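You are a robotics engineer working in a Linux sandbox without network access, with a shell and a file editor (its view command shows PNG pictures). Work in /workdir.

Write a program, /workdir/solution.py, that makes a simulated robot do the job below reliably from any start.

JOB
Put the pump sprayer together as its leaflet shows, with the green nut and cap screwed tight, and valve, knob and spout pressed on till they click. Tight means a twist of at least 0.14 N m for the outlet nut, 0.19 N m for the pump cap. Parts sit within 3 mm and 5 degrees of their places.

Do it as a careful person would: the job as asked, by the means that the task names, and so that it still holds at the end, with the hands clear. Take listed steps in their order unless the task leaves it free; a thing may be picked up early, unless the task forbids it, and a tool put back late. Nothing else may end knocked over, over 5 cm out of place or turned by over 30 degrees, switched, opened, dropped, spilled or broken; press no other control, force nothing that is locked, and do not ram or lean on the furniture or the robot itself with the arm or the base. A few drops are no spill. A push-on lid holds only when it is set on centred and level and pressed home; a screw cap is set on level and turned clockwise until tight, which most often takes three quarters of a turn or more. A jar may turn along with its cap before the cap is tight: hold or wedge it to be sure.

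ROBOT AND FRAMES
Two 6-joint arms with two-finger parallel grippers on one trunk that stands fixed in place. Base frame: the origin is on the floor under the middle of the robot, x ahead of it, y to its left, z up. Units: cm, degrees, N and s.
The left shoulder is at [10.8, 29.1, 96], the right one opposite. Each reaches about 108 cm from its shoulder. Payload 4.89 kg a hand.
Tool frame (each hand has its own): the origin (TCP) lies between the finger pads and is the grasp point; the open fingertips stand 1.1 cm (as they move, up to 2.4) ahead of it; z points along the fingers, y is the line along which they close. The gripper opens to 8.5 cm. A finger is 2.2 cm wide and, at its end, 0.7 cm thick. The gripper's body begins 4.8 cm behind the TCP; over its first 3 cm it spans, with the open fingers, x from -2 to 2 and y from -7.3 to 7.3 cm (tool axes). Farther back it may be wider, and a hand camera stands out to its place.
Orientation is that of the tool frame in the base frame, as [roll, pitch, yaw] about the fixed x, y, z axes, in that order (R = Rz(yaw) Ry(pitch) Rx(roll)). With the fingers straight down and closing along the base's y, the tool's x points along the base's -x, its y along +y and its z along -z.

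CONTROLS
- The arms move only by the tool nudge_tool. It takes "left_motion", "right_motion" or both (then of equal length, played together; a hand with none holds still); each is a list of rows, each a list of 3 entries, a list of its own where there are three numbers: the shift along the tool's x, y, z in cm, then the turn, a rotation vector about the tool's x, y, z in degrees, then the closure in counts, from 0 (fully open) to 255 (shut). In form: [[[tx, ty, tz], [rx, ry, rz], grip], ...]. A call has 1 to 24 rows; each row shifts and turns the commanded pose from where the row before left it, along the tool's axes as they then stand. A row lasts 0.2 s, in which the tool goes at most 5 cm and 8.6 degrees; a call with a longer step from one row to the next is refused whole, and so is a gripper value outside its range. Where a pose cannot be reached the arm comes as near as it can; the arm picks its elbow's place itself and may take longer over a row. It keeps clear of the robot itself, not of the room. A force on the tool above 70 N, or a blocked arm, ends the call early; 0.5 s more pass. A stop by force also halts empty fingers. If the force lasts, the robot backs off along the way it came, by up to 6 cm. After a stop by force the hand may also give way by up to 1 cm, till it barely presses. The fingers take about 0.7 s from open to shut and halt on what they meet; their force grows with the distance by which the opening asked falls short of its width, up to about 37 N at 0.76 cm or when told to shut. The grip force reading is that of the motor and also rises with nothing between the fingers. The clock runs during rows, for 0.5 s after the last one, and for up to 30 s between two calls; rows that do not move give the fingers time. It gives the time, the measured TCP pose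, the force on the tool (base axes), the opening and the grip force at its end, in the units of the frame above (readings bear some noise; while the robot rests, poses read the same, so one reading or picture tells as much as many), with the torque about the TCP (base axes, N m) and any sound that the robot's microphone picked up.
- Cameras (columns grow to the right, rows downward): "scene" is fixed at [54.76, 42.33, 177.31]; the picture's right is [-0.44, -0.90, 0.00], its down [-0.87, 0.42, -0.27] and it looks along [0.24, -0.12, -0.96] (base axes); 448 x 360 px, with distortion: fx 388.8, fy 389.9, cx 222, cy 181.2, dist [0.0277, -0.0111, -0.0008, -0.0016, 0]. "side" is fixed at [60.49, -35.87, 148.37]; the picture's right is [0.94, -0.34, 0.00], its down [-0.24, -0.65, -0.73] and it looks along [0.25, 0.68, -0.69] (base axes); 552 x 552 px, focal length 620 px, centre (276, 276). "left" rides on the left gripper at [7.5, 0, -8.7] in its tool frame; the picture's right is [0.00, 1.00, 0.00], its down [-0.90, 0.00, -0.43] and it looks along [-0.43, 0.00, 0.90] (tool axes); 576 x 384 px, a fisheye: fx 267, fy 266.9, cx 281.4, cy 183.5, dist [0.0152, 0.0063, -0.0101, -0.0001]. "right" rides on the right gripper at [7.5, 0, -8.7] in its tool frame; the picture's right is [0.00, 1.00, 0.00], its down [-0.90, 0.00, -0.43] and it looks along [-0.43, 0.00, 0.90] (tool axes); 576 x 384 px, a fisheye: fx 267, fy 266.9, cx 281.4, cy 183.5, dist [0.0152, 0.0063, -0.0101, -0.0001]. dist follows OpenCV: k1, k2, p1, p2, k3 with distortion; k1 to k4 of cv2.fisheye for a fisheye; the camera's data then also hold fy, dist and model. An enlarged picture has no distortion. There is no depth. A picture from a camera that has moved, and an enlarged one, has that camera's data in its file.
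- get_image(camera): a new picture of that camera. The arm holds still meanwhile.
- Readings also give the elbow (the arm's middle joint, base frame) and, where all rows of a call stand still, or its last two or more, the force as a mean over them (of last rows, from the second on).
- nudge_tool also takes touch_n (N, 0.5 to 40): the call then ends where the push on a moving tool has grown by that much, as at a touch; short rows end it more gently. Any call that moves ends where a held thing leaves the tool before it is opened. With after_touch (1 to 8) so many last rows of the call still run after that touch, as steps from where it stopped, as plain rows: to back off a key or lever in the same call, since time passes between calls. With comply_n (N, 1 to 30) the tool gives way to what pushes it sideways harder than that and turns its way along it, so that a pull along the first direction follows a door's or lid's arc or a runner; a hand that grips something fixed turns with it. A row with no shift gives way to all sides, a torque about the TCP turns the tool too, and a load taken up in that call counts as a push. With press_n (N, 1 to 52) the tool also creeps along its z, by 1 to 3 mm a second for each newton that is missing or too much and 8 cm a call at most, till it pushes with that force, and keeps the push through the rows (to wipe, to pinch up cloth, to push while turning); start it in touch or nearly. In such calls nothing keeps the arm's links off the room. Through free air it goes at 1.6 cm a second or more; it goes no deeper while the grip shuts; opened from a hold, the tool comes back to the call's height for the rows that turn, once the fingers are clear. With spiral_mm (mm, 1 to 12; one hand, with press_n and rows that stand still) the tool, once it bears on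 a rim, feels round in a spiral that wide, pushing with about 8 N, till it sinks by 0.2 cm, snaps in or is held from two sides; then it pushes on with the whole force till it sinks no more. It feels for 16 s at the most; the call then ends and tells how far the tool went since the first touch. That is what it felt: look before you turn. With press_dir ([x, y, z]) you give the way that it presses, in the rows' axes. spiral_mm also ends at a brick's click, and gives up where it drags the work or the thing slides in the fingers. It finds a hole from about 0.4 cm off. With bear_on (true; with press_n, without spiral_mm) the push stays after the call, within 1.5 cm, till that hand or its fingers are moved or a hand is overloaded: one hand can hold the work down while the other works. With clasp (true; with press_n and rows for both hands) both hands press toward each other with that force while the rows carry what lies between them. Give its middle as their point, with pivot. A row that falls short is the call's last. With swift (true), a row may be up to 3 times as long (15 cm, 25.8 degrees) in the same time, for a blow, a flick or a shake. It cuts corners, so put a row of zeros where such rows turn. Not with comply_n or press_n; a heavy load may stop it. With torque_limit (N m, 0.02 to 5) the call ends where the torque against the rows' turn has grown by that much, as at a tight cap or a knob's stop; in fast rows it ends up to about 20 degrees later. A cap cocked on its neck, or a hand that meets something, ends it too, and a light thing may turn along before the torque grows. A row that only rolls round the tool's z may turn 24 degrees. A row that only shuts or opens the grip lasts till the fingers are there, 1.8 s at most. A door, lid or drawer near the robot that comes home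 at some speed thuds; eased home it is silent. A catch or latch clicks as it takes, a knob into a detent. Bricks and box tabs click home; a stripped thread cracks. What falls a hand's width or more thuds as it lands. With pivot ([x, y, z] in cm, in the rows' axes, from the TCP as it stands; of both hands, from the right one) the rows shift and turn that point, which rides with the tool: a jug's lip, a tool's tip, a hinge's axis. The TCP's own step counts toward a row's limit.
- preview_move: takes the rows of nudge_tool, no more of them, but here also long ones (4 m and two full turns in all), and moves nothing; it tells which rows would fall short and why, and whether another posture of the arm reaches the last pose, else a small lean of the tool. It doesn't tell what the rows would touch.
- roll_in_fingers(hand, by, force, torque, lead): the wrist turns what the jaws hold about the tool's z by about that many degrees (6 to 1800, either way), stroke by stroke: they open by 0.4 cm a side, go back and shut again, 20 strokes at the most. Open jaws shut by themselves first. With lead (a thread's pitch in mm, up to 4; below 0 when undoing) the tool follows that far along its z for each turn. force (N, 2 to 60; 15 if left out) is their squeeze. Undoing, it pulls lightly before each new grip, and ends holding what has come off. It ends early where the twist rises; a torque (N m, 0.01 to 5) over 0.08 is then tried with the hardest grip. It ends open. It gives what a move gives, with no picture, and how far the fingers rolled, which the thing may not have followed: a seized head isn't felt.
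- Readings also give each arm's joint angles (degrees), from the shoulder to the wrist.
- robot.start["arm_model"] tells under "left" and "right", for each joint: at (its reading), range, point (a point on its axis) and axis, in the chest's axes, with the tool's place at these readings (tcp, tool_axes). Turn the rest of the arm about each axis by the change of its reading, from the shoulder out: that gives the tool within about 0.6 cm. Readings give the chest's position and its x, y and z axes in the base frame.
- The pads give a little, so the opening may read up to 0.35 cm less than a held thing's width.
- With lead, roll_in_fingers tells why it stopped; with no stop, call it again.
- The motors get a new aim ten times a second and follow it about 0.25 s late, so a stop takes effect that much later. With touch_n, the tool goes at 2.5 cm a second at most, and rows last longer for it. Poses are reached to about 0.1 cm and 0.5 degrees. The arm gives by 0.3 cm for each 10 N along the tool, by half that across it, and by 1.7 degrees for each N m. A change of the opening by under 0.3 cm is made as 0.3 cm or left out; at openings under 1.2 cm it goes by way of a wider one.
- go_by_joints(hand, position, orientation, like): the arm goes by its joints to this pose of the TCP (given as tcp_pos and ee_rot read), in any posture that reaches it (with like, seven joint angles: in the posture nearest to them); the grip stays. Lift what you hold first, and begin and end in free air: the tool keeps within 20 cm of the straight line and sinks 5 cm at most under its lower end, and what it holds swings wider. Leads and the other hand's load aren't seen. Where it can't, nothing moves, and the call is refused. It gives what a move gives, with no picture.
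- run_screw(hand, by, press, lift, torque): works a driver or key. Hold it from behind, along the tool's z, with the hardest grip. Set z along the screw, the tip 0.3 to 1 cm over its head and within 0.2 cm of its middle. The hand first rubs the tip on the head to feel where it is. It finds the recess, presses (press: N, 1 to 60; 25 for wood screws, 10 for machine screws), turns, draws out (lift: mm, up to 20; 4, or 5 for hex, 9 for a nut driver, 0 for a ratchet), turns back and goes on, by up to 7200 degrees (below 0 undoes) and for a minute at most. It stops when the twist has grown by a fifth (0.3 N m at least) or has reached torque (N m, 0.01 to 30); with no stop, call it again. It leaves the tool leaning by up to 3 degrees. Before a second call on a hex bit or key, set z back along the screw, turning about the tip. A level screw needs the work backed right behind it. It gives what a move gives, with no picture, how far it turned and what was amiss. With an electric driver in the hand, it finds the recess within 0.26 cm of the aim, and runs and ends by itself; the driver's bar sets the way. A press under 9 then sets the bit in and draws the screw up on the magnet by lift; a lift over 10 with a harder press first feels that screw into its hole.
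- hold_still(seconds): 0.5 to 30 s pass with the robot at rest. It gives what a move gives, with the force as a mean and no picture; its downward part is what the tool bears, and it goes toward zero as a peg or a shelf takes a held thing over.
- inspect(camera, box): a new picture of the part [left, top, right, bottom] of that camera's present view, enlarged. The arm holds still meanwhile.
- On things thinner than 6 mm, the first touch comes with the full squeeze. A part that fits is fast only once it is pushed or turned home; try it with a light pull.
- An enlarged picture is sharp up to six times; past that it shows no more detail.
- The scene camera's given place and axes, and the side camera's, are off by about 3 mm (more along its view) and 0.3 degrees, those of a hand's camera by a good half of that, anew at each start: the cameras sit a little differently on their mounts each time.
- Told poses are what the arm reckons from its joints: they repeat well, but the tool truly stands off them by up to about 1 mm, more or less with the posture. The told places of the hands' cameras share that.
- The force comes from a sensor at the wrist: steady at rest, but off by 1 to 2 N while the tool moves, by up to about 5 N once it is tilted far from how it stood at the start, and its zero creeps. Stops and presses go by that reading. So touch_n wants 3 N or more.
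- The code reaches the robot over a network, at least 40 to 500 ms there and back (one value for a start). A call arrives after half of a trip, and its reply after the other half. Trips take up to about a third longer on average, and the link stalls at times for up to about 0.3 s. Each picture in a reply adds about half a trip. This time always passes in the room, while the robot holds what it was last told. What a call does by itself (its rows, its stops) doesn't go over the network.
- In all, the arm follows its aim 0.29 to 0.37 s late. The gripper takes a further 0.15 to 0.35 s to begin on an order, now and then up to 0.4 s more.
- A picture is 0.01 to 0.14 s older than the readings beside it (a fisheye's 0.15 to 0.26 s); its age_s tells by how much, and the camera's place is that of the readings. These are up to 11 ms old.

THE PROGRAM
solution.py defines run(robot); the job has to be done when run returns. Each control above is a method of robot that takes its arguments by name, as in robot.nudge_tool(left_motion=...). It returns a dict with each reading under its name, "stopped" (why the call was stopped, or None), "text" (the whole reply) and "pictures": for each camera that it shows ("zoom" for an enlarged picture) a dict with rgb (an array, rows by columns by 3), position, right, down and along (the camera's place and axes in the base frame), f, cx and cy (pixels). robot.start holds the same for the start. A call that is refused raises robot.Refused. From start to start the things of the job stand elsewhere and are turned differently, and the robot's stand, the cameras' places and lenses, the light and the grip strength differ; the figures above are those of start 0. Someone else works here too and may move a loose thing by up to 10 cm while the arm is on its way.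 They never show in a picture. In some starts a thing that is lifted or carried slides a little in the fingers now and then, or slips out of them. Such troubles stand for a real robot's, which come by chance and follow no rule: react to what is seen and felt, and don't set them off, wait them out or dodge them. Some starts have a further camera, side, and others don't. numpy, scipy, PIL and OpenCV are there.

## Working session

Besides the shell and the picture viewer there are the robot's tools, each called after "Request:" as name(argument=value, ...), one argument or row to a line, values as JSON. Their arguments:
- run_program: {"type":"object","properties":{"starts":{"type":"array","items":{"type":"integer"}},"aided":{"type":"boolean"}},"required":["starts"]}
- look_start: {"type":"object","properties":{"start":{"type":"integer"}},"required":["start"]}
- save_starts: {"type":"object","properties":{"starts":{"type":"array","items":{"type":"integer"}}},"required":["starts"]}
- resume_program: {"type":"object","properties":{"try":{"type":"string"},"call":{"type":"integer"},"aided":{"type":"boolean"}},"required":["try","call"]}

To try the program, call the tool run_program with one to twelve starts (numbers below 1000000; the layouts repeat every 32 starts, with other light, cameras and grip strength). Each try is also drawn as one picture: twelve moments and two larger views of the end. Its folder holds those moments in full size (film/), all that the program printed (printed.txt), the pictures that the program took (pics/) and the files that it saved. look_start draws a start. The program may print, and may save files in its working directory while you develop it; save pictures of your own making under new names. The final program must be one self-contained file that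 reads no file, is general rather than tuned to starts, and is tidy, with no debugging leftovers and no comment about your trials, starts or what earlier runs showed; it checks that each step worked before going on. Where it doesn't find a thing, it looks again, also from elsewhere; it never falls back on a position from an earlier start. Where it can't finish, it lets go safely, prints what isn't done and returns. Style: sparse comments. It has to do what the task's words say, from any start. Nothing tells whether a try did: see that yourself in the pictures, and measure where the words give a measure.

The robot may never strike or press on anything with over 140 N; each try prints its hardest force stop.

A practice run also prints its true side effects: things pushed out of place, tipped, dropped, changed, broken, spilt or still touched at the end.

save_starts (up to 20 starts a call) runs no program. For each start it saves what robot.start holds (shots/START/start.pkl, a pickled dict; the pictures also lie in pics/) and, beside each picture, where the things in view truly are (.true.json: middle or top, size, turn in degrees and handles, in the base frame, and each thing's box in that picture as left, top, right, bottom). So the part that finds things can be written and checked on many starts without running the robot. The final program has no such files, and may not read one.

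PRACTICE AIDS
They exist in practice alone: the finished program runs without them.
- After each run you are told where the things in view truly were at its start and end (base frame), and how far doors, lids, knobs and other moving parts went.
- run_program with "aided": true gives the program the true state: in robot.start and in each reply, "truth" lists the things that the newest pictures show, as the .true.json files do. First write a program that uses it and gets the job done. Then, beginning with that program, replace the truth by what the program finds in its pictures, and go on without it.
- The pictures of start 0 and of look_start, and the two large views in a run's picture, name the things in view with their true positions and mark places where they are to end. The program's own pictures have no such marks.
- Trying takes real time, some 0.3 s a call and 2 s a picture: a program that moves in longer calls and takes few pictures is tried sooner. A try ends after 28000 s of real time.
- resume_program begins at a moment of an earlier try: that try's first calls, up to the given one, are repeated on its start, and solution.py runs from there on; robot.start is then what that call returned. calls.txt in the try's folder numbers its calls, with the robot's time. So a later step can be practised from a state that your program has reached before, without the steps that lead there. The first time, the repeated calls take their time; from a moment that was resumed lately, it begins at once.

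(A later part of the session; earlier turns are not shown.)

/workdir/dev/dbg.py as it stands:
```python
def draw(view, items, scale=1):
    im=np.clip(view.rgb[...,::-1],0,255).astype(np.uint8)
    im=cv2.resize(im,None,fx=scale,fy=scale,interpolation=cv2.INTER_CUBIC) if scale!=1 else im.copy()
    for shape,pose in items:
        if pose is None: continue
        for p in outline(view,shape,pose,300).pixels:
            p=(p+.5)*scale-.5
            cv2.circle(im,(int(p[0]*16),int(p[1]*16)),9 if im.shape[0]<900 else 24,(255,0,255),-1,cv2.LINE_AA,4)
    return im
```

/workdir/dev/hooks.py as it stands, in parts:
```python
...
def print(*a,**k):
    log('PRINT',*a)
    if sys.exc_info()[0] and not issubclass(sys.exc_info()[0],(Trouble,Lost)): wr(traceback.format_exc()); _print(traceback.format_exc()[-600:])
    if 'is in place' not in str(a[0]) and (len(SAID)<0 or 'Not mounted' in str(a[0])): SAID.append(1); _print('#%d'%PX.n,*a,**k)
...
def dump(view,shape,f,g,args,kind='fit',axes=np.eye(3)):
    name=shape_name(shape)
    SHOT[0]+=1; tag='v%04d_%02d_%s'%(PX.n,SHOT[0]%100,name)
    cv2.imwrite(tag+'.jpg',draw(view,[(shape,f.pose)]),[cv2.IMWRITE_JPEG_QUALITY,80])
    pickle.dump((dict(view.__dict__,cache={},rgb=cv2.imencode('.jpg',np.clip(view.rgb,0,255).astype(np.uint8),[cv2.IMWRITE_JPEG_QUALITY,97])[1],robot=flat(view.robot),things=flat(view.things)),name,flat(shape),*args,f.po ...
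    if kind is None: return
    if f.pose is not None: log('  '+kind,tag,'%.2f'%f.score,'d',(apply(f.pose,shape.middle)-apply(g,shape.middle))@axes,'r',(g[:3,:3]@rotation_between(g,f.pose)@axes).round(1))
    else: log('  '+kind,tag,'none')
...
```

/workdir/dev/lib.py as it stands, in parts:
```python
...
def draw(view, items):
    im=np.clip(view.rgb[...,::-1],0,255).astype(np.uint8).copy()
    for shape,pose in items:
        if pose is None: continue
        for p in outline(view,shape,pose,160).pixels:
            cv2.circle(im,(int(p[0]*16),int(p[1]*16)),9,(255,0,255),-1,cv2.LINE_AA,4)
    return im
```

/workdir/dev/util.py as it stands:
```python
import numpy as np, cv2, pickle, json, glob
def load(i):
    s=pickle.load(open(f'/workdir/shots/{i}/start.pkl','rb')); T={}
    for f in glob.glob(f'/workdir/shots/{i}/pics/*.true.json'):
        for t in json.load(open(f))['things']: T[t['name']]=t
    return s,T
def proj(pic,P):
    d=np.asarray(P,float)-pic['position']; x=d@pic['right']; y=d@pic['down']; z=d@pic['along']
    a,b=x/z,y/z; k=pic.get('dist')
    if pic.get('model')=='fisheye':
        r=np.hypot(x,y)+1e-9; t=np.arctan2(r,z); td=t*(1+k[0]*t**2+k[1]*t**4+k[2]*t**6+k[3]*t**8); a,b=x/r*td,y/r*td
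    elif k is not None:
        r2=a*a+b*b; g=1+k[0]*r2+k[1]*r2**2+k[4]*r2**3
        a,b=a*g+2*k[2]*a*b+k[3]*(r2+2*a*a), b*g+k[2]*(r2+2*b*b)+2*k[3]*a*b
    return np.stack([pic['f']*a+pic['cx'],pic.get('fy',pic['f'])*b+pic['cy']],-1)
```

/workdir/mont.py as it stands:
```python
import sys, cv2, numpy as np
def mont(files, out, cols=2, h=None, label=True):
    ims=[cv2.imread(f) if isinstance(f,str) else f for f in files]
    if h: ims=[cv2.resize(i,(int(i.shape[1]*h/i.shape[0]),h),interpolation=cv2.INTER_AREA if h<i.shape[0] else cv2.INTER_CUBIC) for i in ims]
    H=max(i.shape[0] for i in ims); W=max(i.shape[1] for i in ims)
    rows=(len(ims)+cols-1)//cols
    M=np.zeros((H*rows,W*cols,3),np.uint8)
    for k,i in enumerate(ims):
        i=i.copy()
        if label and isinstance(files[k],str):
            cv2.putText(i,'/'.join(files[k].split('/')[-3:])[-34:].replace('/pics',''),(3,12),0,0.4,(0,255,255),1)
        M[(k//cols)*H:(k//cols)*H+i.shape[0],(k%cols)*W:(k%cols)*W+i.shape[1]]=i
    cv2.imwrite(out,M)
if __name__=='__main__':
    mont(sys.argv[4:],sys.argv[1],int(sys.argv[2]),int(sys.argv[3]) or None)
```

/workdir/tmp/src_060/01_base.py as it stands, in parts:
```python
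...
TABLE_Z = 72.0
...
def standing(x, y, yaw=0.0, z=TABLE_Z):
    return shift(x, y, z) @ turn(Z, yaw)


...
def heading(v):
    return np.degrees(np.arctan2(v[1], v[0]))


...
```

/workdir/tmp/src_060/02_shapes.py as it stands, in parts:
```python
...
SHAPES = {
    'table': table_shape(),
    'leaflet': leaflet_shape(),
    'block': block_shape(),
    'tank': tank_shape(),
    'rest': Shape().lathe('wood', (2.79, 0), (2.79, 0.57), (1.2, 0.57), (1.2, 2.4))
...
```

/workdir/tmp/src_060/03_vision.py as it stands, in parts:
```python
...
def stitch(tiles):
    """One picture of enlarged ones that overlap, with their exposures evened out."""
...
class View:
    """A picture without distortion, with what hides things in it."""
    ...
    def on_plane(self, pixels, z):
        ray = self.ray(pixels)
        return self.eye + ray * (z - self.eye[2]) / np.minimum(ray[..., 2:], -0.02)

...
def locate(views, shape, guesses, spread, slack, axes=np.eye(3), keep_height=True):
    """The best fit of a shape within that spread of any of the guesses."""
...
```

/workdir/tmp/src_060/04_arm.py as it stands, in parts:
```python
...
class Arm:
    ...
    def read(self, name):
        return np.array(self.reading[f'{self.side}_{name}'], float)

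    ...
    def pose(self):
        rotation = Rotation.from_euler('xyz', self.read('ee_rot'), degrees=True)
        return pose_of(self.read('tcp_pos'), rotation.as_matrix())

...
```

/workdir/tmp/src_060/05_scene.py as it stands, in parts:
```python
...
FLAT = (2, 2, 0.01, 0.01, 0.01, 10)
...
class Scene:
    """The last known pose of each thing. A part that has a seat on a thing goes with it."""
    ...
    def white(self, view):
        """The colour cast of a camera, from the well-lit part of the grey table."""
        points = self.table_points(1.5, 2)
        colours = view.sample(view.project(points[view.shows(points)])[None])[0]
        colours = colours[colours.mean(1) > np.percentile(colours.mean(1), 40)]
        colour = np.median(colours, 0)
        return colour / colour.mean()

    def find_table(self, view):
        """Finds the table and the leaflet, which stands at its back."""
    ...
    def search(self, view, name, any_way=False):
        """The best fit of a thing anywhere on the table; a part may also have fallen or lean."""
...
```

Request:
run_program(
  starts=[321,322,323,324,325,326,327,328,329,330,331,333],
)

```text
start 321: the program ran to its end; ended at 996 s after 499 calls; force stops 0; side effects: none; picture: runs/060_start321/film.png
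truly, at the start (base frame, cm): sprayer tank middle [81.9, 31.3, 78.5], turned -176.0 degrees; suction tube middle [72.3, 44.9, 79.1], turned -64.0 degrees; sealing ring middle [61.2, 9.2, 72.4], turned 44.0 degrees; pump barrel middle [78.7, 53.6, 76.9], turned -47.0 degrees; pump plunger middle [78.1, 47.7, 80.0], turned -64.0 degrees; outlet nut middle [79.4, -2.2, 73.4], turned -157.0 degrees; safety valve middle [57.7, 35.9, 73.2], turned 19.0 degrees; pump cap middle [83.7, 19.4, 73.5], turned 163.0 degrees; pump knob middle [59.6, 18.4, 73.5], turned -111.0 degrees; spray spout middle [66.6, -1.1, 72.9], turned -151.0 degrees; spout rest middle [67.2, 19.3, 73.2], turned -90.0 degrees
truly, at the end (base frame, cm): sprayer tank middle [82.0, 33.7, 78.5], turned 157.0 degrees; suction tube middle [89.0, 30.6, 79.1], turned -129.0 degrees; sealing ring middle [84.8, 32.6, 82.8], turned 40.0 degrees; pump barrel middle [84.7, 32.4, 80.9], turned -97.0 degrees; pump plunger middle [84.7, 32.5, 83.6], turned -134.0 degrees; outlet nut middle [89.0, 30.6, 84.7], turned -60.0 degrees; safety valve middle [86.6, 36.7, 84.4], turned -130.0 degrees; pump cap middle [84.8, 32.5, 84.9], turned 139.0 degrees; pump knob middle [84.7, 32.5, 90.6], turned -95.0 degrees; spray spout middle [90.2, 30.1, 87.4], turned 157.0 degrees
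The tube is in place.
The nut is in place.
The valve is in place.
The ring is in place.
The barrel is in place.
The plunger is in place.
The cap is in place.
The knob is in place.
The spout is in place.

start 322: the program ran to its end; ended at 831 s after 534 calls; force stops 0; side effects: none; picture: runs/060_start322/film.png
truly, at the start (base frame, cm): sprayer tank middle [74.7, 37.8, 78.5], turned -97.0 degrees; suction tube middle [63.2, 55.0, 79.1], turned -90.0 degrees; sealing ring middle [77.0, 10.2, 72.4], turned -95.0 degrees; pump barrel middle [65.4, 63.2, 76.9], turned -178.0 degrees; pump plunger middle [69.7, 55.0, 80.0], turned -90.0 degrees; outlet nut middle [56.9, 19.8, 73.4], turned 48.0 degrees; safety valve middle [88.2, 39.6, 73.2], turned 89.0 degrees; pump cap middle [71.2, 21.5, 73.5], turned -100.0 degrees; pump knob middle [84.7, 21.9, 73.5], turned -77.0 degrees; spray spout middle [65.2, 5.3, 72.9], turned 39.0 degrees; parts block middle [69.5, 55.0, 75.7], turned -90.0 degrees; spout rest middle [62.2, 29.3, 73.2], turned -90.0 degrees
truly, at the end (base frame, cm): sprayer tank middle [74.1, 37.7, 78.5], turned -109.0 degrees; suction tube middle [76.4, 44.9, 79.1], turned -94.0 degrees; sealing ring middle [75.1, 40.6, 82.8], turned -115.0 degrees; pump barrel middle [75.0, 40.5, 80.9], turned 134.0 degrees; pump plunger middle [75.0, 40.5, 83.6], turned -113.0 degrees; outlet nut middle [76.5, 44.9, 84.7], turned 140.0 degrees; safety valve middle [70.7, 42.0, 84.4], turned -45.0 degrees; pump cap middle [75.1, 40.5, 84.9], turned -97.0 degrees; pump knob middle [75.0, 40.5, 90.6], turned -61.0 degrees; spray spout middle [76.9, 46.2, 87.4], turned -109.0 degrees
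The tube is in place.
The nut is in place.
valve: the valve was missed; trying again
The valve is in place.
The ring is in place.
The barrel is in place.
The plunger is in place.
The cap is in place.
The knob is in place.
The spout is in place.

start 323: the program ran to its end; ended at 1204 s after 649 calls; force stops 0; side effects: none; picture: runs/060_start323/film.png
truly, at the start (base frame, cm): sprayer tank middle [80.7, 30.5, 78.5], turned -35.0 degrees; suction tube middle [79.8, 46.2, 79.1], turned -83.0 degrees; sealing ring middle [64.8, 29.3, 72.4], turned -8.0 degrees; pump barrel middle [62.6, 37.8, 76.9], turned 131.0 degrees; pump plunger middle [86.3, 47.0, 80.0], turned -83.0 degrees; outlet nut middle [83.4, 9.5, 73.4], turned -68.0 degrees; safety valve middle [85.2, 0.4, 73.2], turned -161.0 degrees; pump cap middle [66.1, 4.9, 73.5], turned -134.0 degrees; pump knob middle [65.5, -3.3, 73.5], turned 126.0 degrees; spray spout middle [74.7, 5.7, 72.9], turned -67.0 degrees
truly, at the end (base frame, cm): sprayer tank middle [80.2, 29.7, 78.5], turned -47.0 degrees; suction tube middle [75.1, 35.3, 79.1], turned 177.0 degrees; sealing ring middle [78.2, 31.8, 82.8], turned -21.0 degrees; pump barrel middle [78.2, 31.9, 80.9], turned 131.0 degrees; pump plunger middle [78.1, 32.0, 83.6], turned -113.0 degrees; outlet nut middle [75.0, 35.3, 84.7], turned -37.0 degrees; safety valve middle [74.8, 28.8, 84.4], turned -147.0 degrees; pump cap middle [78.2, 31.9, 84.9], turned -97.0 degrees; pump knob middle [78.1, 32.0, 90.6], turned 157.0 degrees; spray spout middle [74.1, 36.3, 87.4], turned -48.0 degrees
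The tube is in place.
nut: the nut left the fingers; trying again
The nut is in place.
The valve is in place.
ring: the ring left the fingers; trying again
The ring is in place.
The barrel is in place.
The plunger is in place.
The cap is in place.
The knob is in place.
The spout is in place.

start 324: the program ran to its end; ended at 785 s after 508 calls; force stops 0; side effects: none; picture: runs/060_start324/film.png
truly, at the start (base frame, cm): sprayer tank middle [72.5, -36.3, 78.5], turned -74.0 degrees; suction tube middle [77.5, -19.8, 79.1], turned -131.0 degrees; sealing ring middle [46.1, -42.1, 72.4], turned 5.0 degrees; pump barrel middle [94.1, -32.3, 76.9], turned -47.0 degrees; pump plunger middle [82.4, -24.1, 80.0], turned -131.0 degrees; outlet nut middle [54.8, -62.1, 73.4], turned 40.0 degrees; safety valve middle [66.7, -57.7, 73.2], turned -132.0 degrees; pump cap middle [60.5, -24.8, 73.5], turned 165.0 degrees; pump knob middle [63.0, -50.8, 73.5], turned -155.0 degrees; spray spout middle [54.5, -47.8, 72.9], turned 90.0 degrees; spout rest middle [57.6, -37.4, 73.2], turned -135.0 degrees
truly, at the end (base frame, cm): sprayer tank middle [72.5, -35.2, 78.5], turned -88.0 degrees; suction tube middle [72.2, -27.6, 79.1], turned -152.0 degrees; sealing ring middle [72.5, -32.0, 82.8], turned -28.0 degrees; pump barrel middle [72.3, -32.1, 80.9], turned -70.0 degrees; pump plunger middle [72.4, -32.1, 83.6], turned -153.0 degrees; outlet nut middle [72.2, -27.6, 84.7], turned 143.0 degrees; safety valve middle [67.8, -32.4, 84.4], turned -63.0 degrees; pump cap middle [72.3, -32.2, 84.8], turned 146.0 degrees; pump knob middle [72.4, -32.1, 90.6], turned -133.0 degrees; spray spout middle [72.1, -26.2, 87.4], turned -87.0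 degrees
The tube is in place.
The nut is in place.
valve: the valve was missed; trying again
The valve is in place.
The ring is in place.
The barrel is in place.
The plunger is in place.
The cap is in place.
The knob is in place.
The spout is in place.

start 325: the program ran to its end; ended at 984 s after 516 calls; force stops 0; side effects: none; picture: runs/060_start325/film.png
truly, at the start (base frame, cm): sprayer tank middle [75.5, 26.1, 78.5], turned -98.0 degrees; suction tube middle [62.7, 44.1, 79.1], turned -84.0 degrees; sealing ring middle [58.9, 31.6, 72.4], turned -27.0 degrees; pump barrel middle [65.2, 53.1, 76.9], turned -10.0 degrees; pump plunger middle [69.1, 44.8, 80.0], turned -84.0 degrees; outlet nut middle [80.0, 10.2, 73.4], turned 107.0 degrees; safety valve middle [52.3, 14.4, 73.2], turned -162.0 degrees; pump cap middle [54.1, 43.3, 73.5], turned 162.0 degrees; pump knob middle [87.0, 51.0, 73.5], turned -125.0 degrees; spray spout middle [63.2, -0.1, 72.9], turned -92.0 degrees; spout rest middle [62.2, 19.3, 73.2], turned -90.0 degrees; parts block middle [68.9, 44.8, 75.7], turned -84.0 degrees
truly, at the end (base frame, cm): sprayer tank middle [75.7, 25.7, 78.5], turned -123.0 degrees; suction tube middle [79.8, 32.1, 79.1], turned -118.0 degrees; sealing ring middle [77.3, 28.3, 82.8], turned -53.0 degrees; pump barrel middle [77.2, 28.2, 80.9], turned -80.0 degrees; pump plunger middle [77.3, 28.1, 83.6], turned -117.0 degrees; outlet nut middle [79.8, 32.1, 84.7], turned 121.0 degrees; safety valve middle [73.4, 30.7, 84.4], turned 152.0 degrees; pump cap middle [77.3, 28.2, 84.8], turned 149.0 degrees; pump knob middle [77.3, 28.1, 90.6], turned -157.0 degrees; spray spout middle [80.5, 33.2, 87.4], turned -123.0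 degrees
The tube is in place.
The nut is in place.
The valve is in place.
The ring is in place.
The barrel is in place.
The plunger is in place.
The cap is in place.
The knob is in place.
The spout is in place.

start 326: the program ran to its end; ended at 955 s after 551 calls; force stops 0; side effects: none; picture: runs/060_start326/film.png
truly, at the start (base frame, cm): sprayer tank middle [75.7, 30.5, 78.5], turned -35.0 degrees; suction tube middle [74.2, 49.8, 79.1], turned -108.0 degrees; sealing ring middle [58.6, 31.2, 72.4], turned 93.0 degrees; pump barrel middle [59.6, 26.0, 76.9], turned 23.0 degrees; pump plunger middle [80.4, 47.8, 80.0], turned -108.0 degrees; outlet nut middle [70.8, -2.6, 73.4], turned -116.0 degrees; safety valve middle [85.7, 4.7, 73.2], turned 4.0 degrees; pump cap middle [64.3, 9.7, 73.5], turned 20.0 degrees; pump knob middle [89.9, 13.2, 73.5], turned 77.0 degrees; spray spout middle [60.0, 36.0, 72.9], turned 67.0 degrees; spout rest middle [67.2, 19.3, 73.2], turned -90.0 degrees; parts block middle [80.2, 47.8, 75.7], turned -108.0 degrees
truly, at the end (base frame, cm): sprayer tank middle [75.2, 30.8, 78.5], turned -40.0 degrees; suction tube middle [69.5, 35.7, 79.1], turned 179.0 degrees; sealing ring middle [73.0, 32.8, 82.8], turned 80.0 degrees; pump barrel middle [72.9, 32.7, 80.9], turned -46.0 degrees; pump plunger middle [72.9, 32.8, 83.6], turned -130.0 degrees; outlet nut middle [69.4, 35.7, 84.7], turned -62.0 degrees; safety valve middle [70.0, 29.2, 84.4], turned -133.0 degrees; pump cap middle [72.9, 32.7, 84.9], turned -10.0 degrees; pump knob middle [72.9, 32.8, 90.6], turned 92.0 degrees; spray spout middle [68.4, 36.6, 87.4], turned -40.0 degrees
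tube: the tube left the fingers; trying again
The tube is in place.
The nut is in place.
The valve is in place.
The ring is in place.
The barrel is in place.
The plunger is in place.
The cap is in place.
The knob is in place.
spout: the spout left the fingers; trying again
The spout is in place.

start 327: the program ran to its end; ended at 934 s after 516 calls; force stops 0; side effects: none; picture: runs/060_start327/film.png
truly, at the start (base frame, cm): sprayer tank middle [82.5, 33.4, 78.5], turned -2.0 degrees; suction tube middle [69.2, 47.4, 79.1], turned -94.0 degrees; sealing ring middle [94.8, 4.4, 72.4], turned 3.0 degrees; pump barrel middle [93.1, 51.0, 76.9], turned 144.0 degrees; pump plunger middle [75.6, 46.9, 80.0], turned -94.0 degrees; outlet nut middle [68.1, 32.3, 73.4], turned 51.0 degrees; safety valve middle [64.2, 12.3, 73.2], turned -89.0 degrees; pump cap middle [76.7, -3.1, 73.5], turned -101.0 degrees; pump knob middle [89.2, 11.8, 73.5], turned -116.0 degrees; spray spout middle [72.2, 3.9, 72.9], turned 9.0 degrees; spout rest middle [72.2, 19.3, 73.2], turned -90.0 degrees
truly, at the end (base frame, cm): sprayer tank middle [82.4, 33.9, 78.5], turned -8.0 degrees; suction tube middle [74.9, 34.9, 79.1], turned -152.0 degrees; sealing ring middle [79.4, 34.3, 82.8], turned -4.0 degrees; pump barrel middle [79.5, 34.3, 80.9], turned 107.0 degrees; pump plunger middle [79.5, 34.3, 83.6], turned -112.0 degrees; outlet nut middle [74.9, 34.9, 84.7], turned 66.0 degrees; safety valve middle [78.8, 29.7, 84.4], turned 112.0 degrees; pump cap middle [79.5, 34.3, 84.9], turned -89.0 degrees; pump knob middle [79.5, 34.2, 90.6], turned -99.0 degrees; spray spout middle [73.6, 35.1, 87.4], turned -7.0 degrees
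The tube is in place.
The nut is in place.
The valve is in place.
The ring is in place.
The barrel is in place.
The plunger is in place.
The cap is in place.
The knob is in place.
The spout is in place.

start 328: the program ran to its end; ended at 746 s after 479 calls; force stops 0; side effects: none; picture: runs/060_start328/film.png
truly, at the start (base frame, cm): sprayer tank middle [83.3, 43.7, 78.5], turned -21.0 degrees; suction tube middle [70.1, 58.2, 79.1], turned -79.0 degrees; sealing ring middle [79.8, 8.7, 72.4], turned -6.0 degrees; pump barrel middle [64.9, 44.3, 76.9], turned -150.0 degrees; pump plunger middle [76.4, 59.5, 80.0], turned -79.0 degrees; outlet nut middle [62.8, 11.7, 73.4], turned -7.0 degrees; safety valve middle [85.6, 26.4, 73.2], turned 175.0 degrees; pump cap middle [64.5, 29.8, 73.5], turned 96.0 degrees; pump knob middle [76.9, 16.4, 73.5], turned 87.0 degrees; spray spout middle [62.5, 19.7, 72.9], turned 50.0 degrees; spout rest middle [72.2, 29.3, 73.2], turned -90.0 degrees; parts block middle [76.2, 59.5, 75.7], turned -79.0 degrees
truly, at the end (base frame, cm): sprayer tank middle [82.8, 42.8, 78.5], turned -44.0 degrees; suction tube middle [77.4, 48.1, 79.1], turned -156.0 degrees; sealing ring middle [80.6, 44.9, 82.8], turned 10.0 degrees; pump barrel middle [80.7, 45.0, 80.9], turned 111.0 degrees; pump plunger middle [80.7, 45.0, 83.6], turned -115.0 degrees; outlet nut middle [77.3, 48.1, 84.7], turned 75.0 degrees; safety valve middle [77.5, 41.6, 84.4], turned -107.0 degrees; pump cap middle [80.7, 44.9, 84.8], turned 56.0 degrees; pump knob middle [80.7, 45.0, 90.6], turned 113.0 degrees; spray spout middle [76.4, 49.0, 87.4], turned -44.0 degrees
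The tube is in place.
The nut is in place.
The valve is in place.
The ring is in place.
The barrel is in place.
The plunger is in place.
The cap is in place.
The knob is in place.
The spout is in place.

start 329: the program ran to its end; ended at 866 s after 523 calls; force stops 0; side effects: none; picture: runs/060_start329/film.png
truly, at the start (base frame, cm): sprayer tank middle [80.4, 34.0, 78.5], turned -41.0 degrees; suction tube middle [63.0, 51.3, 79.1], turned -73.0 degrees; sealing ring middle [88.7, 4.7, 72.4], turned -7.0 degrees; pump barrel middle [87.5, 54.3, 76.9], turned -110.0 degrees; pump plunger middle [69.2, 53.3, 80.0], turned -73.0 degrees; outlet nut middle [66.6, 16.1, 73.4], turned 39.0 degrees; safety valve middle [59.6, 26.7, 73.2], turned -89.0 degrees; pump cap middle [72.6, 5.3, 73.5], turned 100.0 degrees; pump knob middle [78.6, 17.6, 73.5], turned 165.0 degrees; spray spout middle [56.7, 35.0, 72.9], turned -61.0 degrees; spout rest middle [67.2, 24.3, 73.2], turned -90.0 degrees; parts block middle [69.0, 53.2, 75.7], turned -73.0 degrees
truly, at the end (base frame, cm): sprayer tank middle [81.7, 33.8, 78.5], turned -38.0 degrees; suction tube middle [75.8, 38.5, 79.1], turned -153.0 degrees; sealing ring middle [79.4, 35.7, 82.8], turned -30.0 degrees; pump barrel middle [79.3, 35.6, 80.9], turned -104.0 degrees; pump plunger middle [79.3, 35.6, 83.6], turned -94.0 degrees; outlet nut middle [75.7, 38.5, 84.7], turned 56.0 degrees; safety valve middle [76.5, 32.0, 84.4], turned 92.0 degrees; pump cap middle [79.3, 35.6, 84.8], turned 151.0 degrees; pump knob middle [79.3, 35.6, 90.6], turned -179.0 degrees; spray spout middle [74.7, 39.3, 87.4], turned -38.0 degrees
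The tube is in place.
The nut is in place.
The valve is in place.
The ring is in place.
The barrel is in place.
The plunger is in place.
The cap is in place.
The knob is in place.
The spout is in place.

start 330: the program ran to its end; ended at 557 s after 213 calls; force stops 0; side effects: none; picture: runs/060_start330/film.png
truly, at the start (base frame, cm): sprayer tank middle [91.6, 38.2, 78.5], turned 3.0 degrees; suction tube middle [84.1, 53.9, 79.1], turned -83.0 degrees; sealing ring middle [84.9, 4.8, 72.4], turned 121.0 degrees; pump barrel middle [98.5, 17.3, 76.9], turned 158.0 degrees; pump plunger middle [90.6, 54.7, 80.0], turned -83.0 degrees; outlet nut middle [106.5, 11.0, 73.4], turned -160.0 degrees; safety valve middle [76.9, 39.5, 73.2], turned -59.0 degrees; pump cap middle [81.4, 13.1, 73.5], turned 91.0 degrees; pump knob middle [71.8, 23.4, 73.5], turned 69.0 degrees; spray spout middle [98.8, 7.8, 72.9], turned 123.0 degrees
truly, at the end (base frame, cm): sprayer tank middle [91.5, 38.2, 78.5], turned 2.0 degrees; suction tube middle [83.8, 37.9, 79.1], turned -119.0 degrees; sealing ring middle [84.9, 4.8, 72.4], turned 121.0 degrees; pump barrel middle [88.5, 19.6, 76.9], turned 157.0 degrees; pump plunger middle [90.6, 54.7, 80.0], turned -83.0 degrees; outlet nut middle [106.5, 11.0, 73.4], turned -160.0 degrees; safety valve middle [76.9, 39.5, 73.2], turned -59.0 degrees; pump cap middle [81.4, 13.1, 73.5], turned 91.0 degrees; pump knob middle [71.8, 23.4, 73.5], turned 69.0 degrees; spray spout middle [76.5, 5.0, 72.9], turned 150.0 degrees
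The tube is in place.
nut: there is no room to take the nut; trying again
nut: there is no room to take the nut; trying again
nut: there is no room to take the nut; trying again
nut: there is no room to take the nut; trying again
nut: there is no room to take the nut; trying again
nut: there is no room to take the nut; trying again
nut: there is no room to take the nut; trying again
nut: there is no room to take the nut; trying again
Not mounted: nut, valve, ring, barrel, plunger, cap, knob, spout. The reason: there is no room to take the nut.

start 331: the program ran to its end; ended at 36 s after 33 calls; force stops 0; side effects: none; picture: runs/060_start331/film.png
truly, at the start (base frame, cm): sprayer tank middle [75.7, 40.5, 78.5], turned -35.0 degrees; suction tube middle [65.3, 56.4, 79.1], turned -93.0 degrees; sealing ring middle [58.7, 20.7, 72.4], turned 12.0 degrees; pump barrel middle [89.1, 55.3, 76.9], turned -58.0 degrees; pump plunger middle [71.8, 56.1, 80.0], turned -93.0 degrees; outlet nut middle [79.6, 8.1, 73.4], turned -46.0 degrees; safety valve middle [75.5, 19.7, 73.2], turned 36.0 degrees; pump cap middle [87.9, 16.2, 73.5], turned -59.0 degrees; pump knob middle [82.0, 25.4, 73.5], turned 125.0 degrees; spray spout middle [61.8, 37.7, 72.9], turned -99.0 degrees; parts block middle [71.6, 56.1, 75.7], turned -93.0 degrees; spout rest middle [67.2, 29.3, 73.2], turned -90.0 degrees
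truly, at the end (base frame, cm): sprayer tank middle [75.7, 40.5, 78.5], turned -35.0 degrees; suction tube middle [65.3, 56.4, 79.1], turned -93.0 degrees; sealing ring middle [58.7, 20.7, 72.4], turned 12.0 degrees; pump barrel middle [89.1, 55.3, 76.9], turned -58.0 degrees; pump plunger middle [71.8, 56.1, 80.0], turned -93.0 degrees; outlet nut middle [79.6, 8.1, 73.4], turned -46.0 degrees; safety valve middle [75.5, 19.7, 73.2], turned 36.0 degrees; pump cap middle [87.9, 16.2, 73.5], turned -59.0 degrees; pump knob middle [82.0, 25.4, 73.5], turned 125.0 degrees; spray spout middle [61.8, 37.7, 72.9], turned -99.0 degrees
Not mounted: tube, nut, valve, ring, barrel, plunger, cap, knob, spout. The reason: the tank is not to be seen.

start 333: the program ran to its end; ended at 1036 s after 531 calls; force stops 0; side effects: none; picture: runs/060_start333/film.png
truly, at the start (base frame, cm): sprayer tank middle [84.5, 27.1, 78.5], turned -94.0 degrees; suction tube middle [71.8, 50.3, 79.1], turned -92.0 degrees; sealing ring middle [67.1, 8.8, 72.4], turned -175.0 degrees; pump barrel middle [70.6, 55.6, 76.9], turned -111.0 degrees; pump plunger middle [78.3, 50.0, 80.0], turned -92.0 degrees; outlet nut middle [91.1, 11.3, 73.4], turned -84.0 degrees; safety valve middle [94.0, 2.6, 73.2], turned -148.0 degrees; pump cap middle [62.7, 37.6, 73.5], turned -96.0 degrees; pump knob middle [78.0, 10.3, 73.5], turned 109.0 degrees; spray spout middle [63.1, 23.9, 72.9], turned 24.0 degrees; parts block middle [78.1, 50.0, 75.7], turned -92.0 degrees; spout rest middle [72.2, 24.3, 73.2], turned -90.0 degrees
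truly, at the end (base frame, cm): sprayer tank middle [83.9, 27.5, 78.5], turned -101.0 degrees; suction tube middle [85.3, 35.0, 79.1], turned -109.0 degrees; sealing ring middle [84.6, 30.5, 82.8], turned 169.0 degrees; pump barrel middle [84.5, 30.5, 80.9], turned -138.0 degrees; pump plunger middle [84.5, 30.5, 83.6], turned -106.0 degrees; outlet nut middle [85.4, 35.0, 84.7], turned 167.0 degrees; safety valve middle [80.0, 31.4, 84.4], turned -49.0 degrees; pump cap middle [84.5, 30.5, 84.9], turned -118.0 degrees; pump knob middle [84.5, 30.5, 90.6], turned 122.0 degrees; spray spout middle [85.7, 36.3, 87.4], turned -102.0 degrees
truly, parts that move: brown carton right top flap turns from 90 (shut) to 0 (open) degrees: -0 at the start, -0 to -0 on the way, -0 at the end
The tube is in place.
The nut is in place.
The valve is in place.
The ring is in place.
The barrel is in place.
The plunger is in place.
The cap is in place.
The knob is in place.
spout: the spout cannot be made out in the fingers; trying again
The spout is in place.
```

```bash
cd /workdir; ls runs/060_start331/ runs/060_start331/pics | head -50; cat dev/lib.py; ls shots | wc -l; ls shots | tr '\n' ' '
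```

```text
runs/060_start331/:
calls.txt
film
film.png
pics
printed.txt
solution.py

runs/060_start331/pics:
000_left.json
000_left.png
000_right.json
000_right.png
000_scene.json
000_scene.png
000_side.json
000_side.png
003_zoom.json
003_zoom.png
004_zoom.json
004_zoom.png
005_zoom.json
005_zoom.png
006_zoom.json
006_zoom.png
008_zoom.json
008_zoom.png
009_zoom.json
009_zoom.png
010_zoom.json
010_zoom.png
011_zoom.json
011_zoom.png
012_zoom.json
012_zoom.png
016_zoom.json
016_zoom.png
017_zoom.json
017_zoom.png
018_zoom.json
018_zoom.png
019_zoom.json
019_zoom.png
020_zoom.json
020_zoom.png
021_zoom.json
021_zoom.png
022_zoom.json
022_zoom.png
023_zoom.json
import glob,sys,pickle,json,os,time
sys.path[:0]=['/workdir','/workdir/dev']
for f in sorted(glob.glob('/workdir/src/*.py'))+['/workdir/dev/dbg.py']: exec(compile(open(f).read(),f,'exec'))
from mont import mont
from util import load
np.set_printoptions(precision=2,suppress=True,linewidth=160)
def offline(path):
    st=pickle.load(open(path,'rb'))
    class RB: pass
    rb=RB(); rb.start=dict(st['start'],pictures={k:dict(f=f,cx=cx,cy=cy,rgb=np.zeros(sh,np.uint8)) for k,(f,cx,cy,sh) in st['lens'].items()})
    for s,(aim,c,*_) in zip(('left','right'),st['arms']):
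        rb.start.update({s+'_tcp_pos':aim[:3,3],s+'_ee_rot':Rotation.from_matrix(aim[:3,:3]).as_euler('xyz',degrees=True),s+'_finger_gap':8.5*(1-c/255)})
    j=Job(rb); j.scene.__dict__.update(st['scene'])
    for a,v in zip(j.arms,st['arms']): a.first_heading=v[2]
    j.hand=h=Hand(rb,j.arms[st['side']=='right'],j.scene); h.held,h.hold,h.width=st['held']
    return j,h,j.scene
def unflat(d):
    s=Shape(); s.__dict__.update(d); s.members=[(unflat(m),a) for m,a in d['members']]; return s
def shot(path):
    d,name,shape,*args,pose=pickle.load(open(path,'rb'))
    v=View.__new__(View); v.margin=-.03; v.__dict__.update(d); v.rgb=cv2.imdecode(d['rgb'],1).astype(np.float32); v.robot,v.things=unflat(d['robot']),unflat(d['things'])
    return v,name,unflat(shape),args,pose
def draw(view, items):
    im=np.clip(view.rgb[...,::-1],0,255).astype(np.uint8).copy()
    for shape,pose in items:
        if pose is None: continue
        for p in outline(view,shape,pose,160).pixels:
            cv2.circle(im,(int(p[0]*16),int(p[1]*16)),9,(255,0,255),-1,cv2.LINE_AA,4)
    return im
16
0 1 10 11 12 13 14 15 2 3 4 5 6 7 8 9 
```

View /workdir/runs/060_start331/film.png

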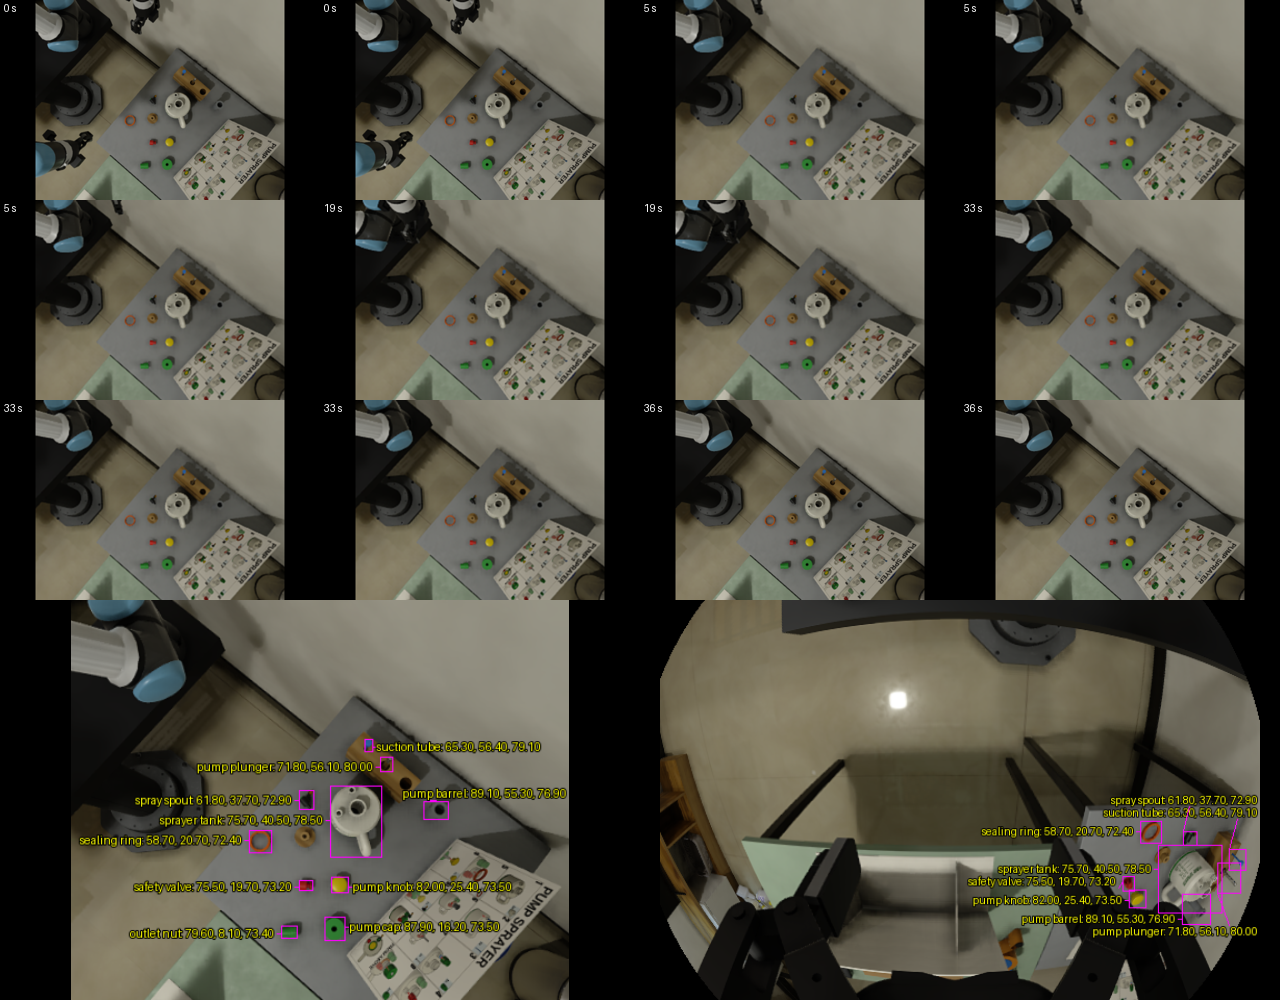

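```bash
cd /workdir && cat dev/util.py; cat runs/060_start331/calls.txt | head -16 | cut -c1-150; ls dev tmp/*.py | tr '\n' ' '; cat > tmp/t331.py <<'EOF'
exec(open('dev/lib.py').read())
import re
def tiles(run,k=0):
    fs=sorted(glob.glob(f'runs/{run}/pics/*_zoom.png'))[9*k:9*k+9]
    return [load(f) for f in fs]
if __name__=='__main__':
  for k in range(3):
    pic=stitch(tiles('060_start331',k)); v=View(pic); sc=Scene()
    ahead = v.on_plane(v.size / 2, TABLE_Z)
    guesses = [standing(*ahead[:2], yaw) for yaw in range(0, 180, 3)]
    f = locate([v], SHAPES['table'], guesses, 45, FLAT)
    print(k,ahead,f.score,f.pose[:3,3],heading(f.pose[:3,0]), sc.find_table(v), {k:(p[:3,3],heading(p[:3,0])) for k,p in sc.poses.items()})
    if k==0: cv2.imwrite('tmp/t331.jpg',cv2.resize(draw(v,[(SHAPES['table'],f.pose)]+[(SHAPES[k],p) for k,p in sc.poses.items()]),None,fx=.6,fy=.6,interpolation=cv2.INTER_AREA))
    if sc.poses:
        v=View(pic,sc.white(v)); print(sc.search(v,'tank'))
EOF
python3 tmp/t331.py
```

```text
import numpy as np, cv2, pickle, json, glob
def load(i):
    s=pickle.load(open(f'/workdir/shots/{i}/start.pkl','rb')); T={}
    for f in glob.glob(f'/workdir/shots/{i}/pics/*.true.json'):
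        for t in json.load(open(f))['things']: T[t['name']]=t
    return s,T
def proj(pic,P):
    d=np.asarray(P,float)-pic['position']; x=d@pic['right']; y=d@pic['down']; z=d@pic['along']
    a,b=x/z,y/z; k=pic.get('dist')
    if pic.get('model')=='fisheye':
        r=np.hypot(x,y)+1e-9; t=np.arctan2(r,z); td=t*(1+k[0]*t**2+k[1]*t**4+k[2]*t**6+k[3]*t**8); a,b=x/r*td,y/r*td
    elif k is not None:
        r2=a*a+b*b; g=1+k[0]*r2+k[1]*r2**2+k[4]*r2**3
        a,b=a*g+2*k[2]*a*b+k[3]*(r2+2*a*a), b*g+k[2]*(r2+2*b*b)+2*k[3]*a*b
    return np.stack([pic['f']*a+pic['cx'],pic.get('fy',pic['f'])*b+pic['cy']],-1)
1 2.1 s nudge_tool
2 4.7 s nudge_tool
3 4.7 s inspect
4 4.8 s inspect
5 5.0 s inspect
6 5.1 s inspect
7 5.2 s inspect
8 5.4 s inspect
9 5.5 s inspect
10 5.6 s inspect
11 5.7 s inspect
12 19.3 s nudge_tool
13 20.8 s nudge_tool
14 20.9 s inspect
15 21.1 s inspect
16 21.2 s inspect
tmp/a1.py tmp/a10.py tmp/a2.py tmp/a3.py tmp/a4.py tmp/a5.py tmp/a6.py tmp/a7.py tmp/a8.py tmp/a9.py tmp/b1.py tmp/b2.py tmp/b3.py tmp/b4.py tmp/b5.py tmp/b6.py tmp/c1.py tmp/c2.py tmp/d1.py tmp/dropcfg.py tmp/e.py tmp/e1.py tmp/e2.py tmp/e3.py tmp/e4.py tmp/e5.py tmp/ed.py tmp/h1.py tmp/probe1.py tmp/prof.py tmp/q1.py tmp/q2.py tmp/q3.py tmp/q4.py tmp/q5.py tmp/q6.py tmp/q7.py tmp/q8.py tmp/s1.py tmp/s2.py tmp/s3.py tmp/state.py tmp/t.py tmp/t1.py tmp/t2.py tmp/z.py  dev: after.py dbg.py drop.py e0.py e1.py ev.sh gather.py hooks.py lib.py lint.py mc.py meas.py one.py pano.py seg.py state.py sum.py tr.sh util.py x0.py Traceback (most recent call last):
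  File "/workdir/tmp/t331.py", line 8, in <module>
    pic=stitch(tiles('060_start331',k)); v=View(pic); sc=Scene()
               ~~~~~^^^^^^^^^^^^^^^^^^
  File "/workdir/tmp/t331.py", line 5, in tiles
    return [load(f) for f in fs]
            ~~~~^^^
  File "/workdir/dev/util.py", line 3, in load
    s=pickle.load(open(f'/workdir/shots/{i}/start.pkl','rb')); T={}
                  ~~~~^^^^^^^^^^^^^^^^^^^^^^^^^^^^^^^^^^^^^^
FileNotFoundError: [Errno 2] No such file or directory: '/workdir/shots/runs/060_start331/pics/003_zoom.png/start.pkl'
```

```bash
cd /workdir && cat runs/060_start331/pics/003_zoom.json; echo; cat >> dev/lib.py <<'EOF'
def picture(f):
    d=json.load(open(f[:-4]+'.json')); d['rgb']=cv2.imread(f)[...,::-1].copy(); return d
def tiles(run,k=0):
    fs=sorted(glob.glob(f'/workdir/runs/{run}/pics/*_zoom.png'))[9*k:9*k+9]
    return [picture(f) for f in fs]
EOF
sed -i '/^def tiles/,+2d' tmp/t331.py; python3 tmp/t331.py
```

```text
{"position": [73.52, 26.71, 176.82], "right": [0.7697, 0.6385, 0.0], "down": [0.6318, -0.7616, -0.144], "along": [-0.0919, 0.1108, -0.9896], "f": 977.4, "cx": 218.1, "cy": 180.9, "age_s": 0.093}
0 [64.06 39.17 72.  ] 0.4213114333951773 [49.09 34.52 72.  ] -0.012470871207498999 True {'table': (array([45.79, 34.01, 72.  ]), np.float64(89.99538308372104)), 'leaflet': (array([78.2 , 43.96, 72.  ]), np.float64(90.12104761945628))}
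Fit(pose=None, score=0.0)
1 [64.06 39.17 72.  ] 0.4430771076846308 [49.1 34.1 72. ] -0.012012077533710324 True {'table': (array([45.78, 34.6 , 72.  ]), np.float64(90.03746808623175)), 'leaflet': (array([32.06, 53.19, 72.  ]), np.float64(90.11610595971625))}
Fit(pose=array([[ 0.82,  0.57, -0.  , 73.15],
       [-0.57,  0.82, -0.  , 41.9 ],
       [-0.  ,  0.  ,  1.  , 72.  ],
       [ 0.  ,  0.  ,  0.  ,  1.  ]]), score=np.float64(0.864533807787064))
2 [64.06 39.17 72.  ] 0.41988662687973877 [69.02 34.11 72.  ] 0.0749491392251838 True {'table': (array([65.63, 34.  , 72.  ]), np.float64(90.09972944467214)), 'leaflet': (array([81.46, 43.97, 72.  ]), np.float64(90.13121443271741))}
Fit(pose=None, score=0.0)
```

View /workdir/tmp/t331.jpg

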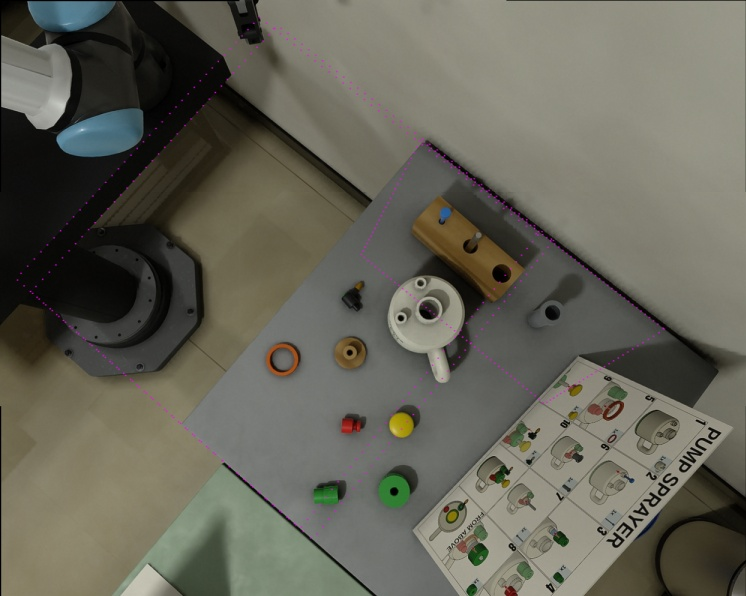

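```bash
cd /workdir && nproc; cat dev/gather.py | head -30; cat > tmp/g1.py <<'EOF'
exec(open('dev/lib.py').read())
import re
from multiprocessing import Pool
os.makedirs('tmp/surv',exist_ok=True)
def one(d):
    run=os.path.basename(d); st=int(run.split('start')[1])
    if os.path.exists(f'tmp/surv/{st}.pkl'): return
    try:
        c=open(d+'/calls.txt').read().split('\n')
        if [l.split()[-1] for l in c[:11]]!=['nudge_tool']*2+['inspect']*9: return
        t=tiles(run)
        if len(t)<9 or any(x['position']!=t[0]['position'] or x['position'][2]<150 for x in t): return
        pic=stitch(t); pic['rgb']=np.clip(pic['rgb'],0,255).astype(np.uint8)
        pickle.dump(pic,open(f'tmp/surv/{st}.pkl','wb'))
    except Exception as e: print(run,e)
for d in sorted(glob.glob('runs/*_start*'))[::-1]: one(d)
print(sorted(int(os.path.basename(f)[:-4]) for f in glob.glob('tmp/surv/*.pkl')))
EOF
python3 tmp/g1.py | tail -5
```

```text
2

import pickle
def run(robot):
    arms=[Arm(robot,s) for s in ('left','right')]
    for a in arms:
        print(a.follow(a.glide(a.aim,a.tuck())), a.pose[:3,3].round(1))
    out={'start':robot.start,'readings':[a.reading for a in arms],'tiles':[]}
    h,w=robot.start['pictures']['scene']['rgb'].shape[:2]
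    for j in range(3):
        for i in range(3):
            box=[round(i*(w-160)/2),round(j*(h-128)/2)]; box+=[box[0]+160,box[1]+128]
            r=robot.inspect(camera='scene',box=box)
            out['tiles'].append(r)
    print(r['text'][:300], r['pictures']['zoom']['rgb'].shape)
    pickle.dump(out,open('survey.pkl','wb'))
[0, 1, 2, 3, 4, 5, 6, 7, 8, 9, 10, 11, 12, 13, 14, 15, 16, 17, 18, 19, 20, 21, 22, 23, 24, 25, 26, 27, 28, 29, 30, 31, 33, 34, 35, 36, 38, 39, 40, 42, 44, 65, 66, 67, 70, 71, 73, 77, 79, 96, 108, 111, 112, 115, 117, 122, 125, 129, 131, 134, 135, 137, 141, 146, 148, 224, 236, 239, 240, 243, 245, 321, 322, 323, 324, 325, 326, 327, 328, 329, 330, 331, 333]
```

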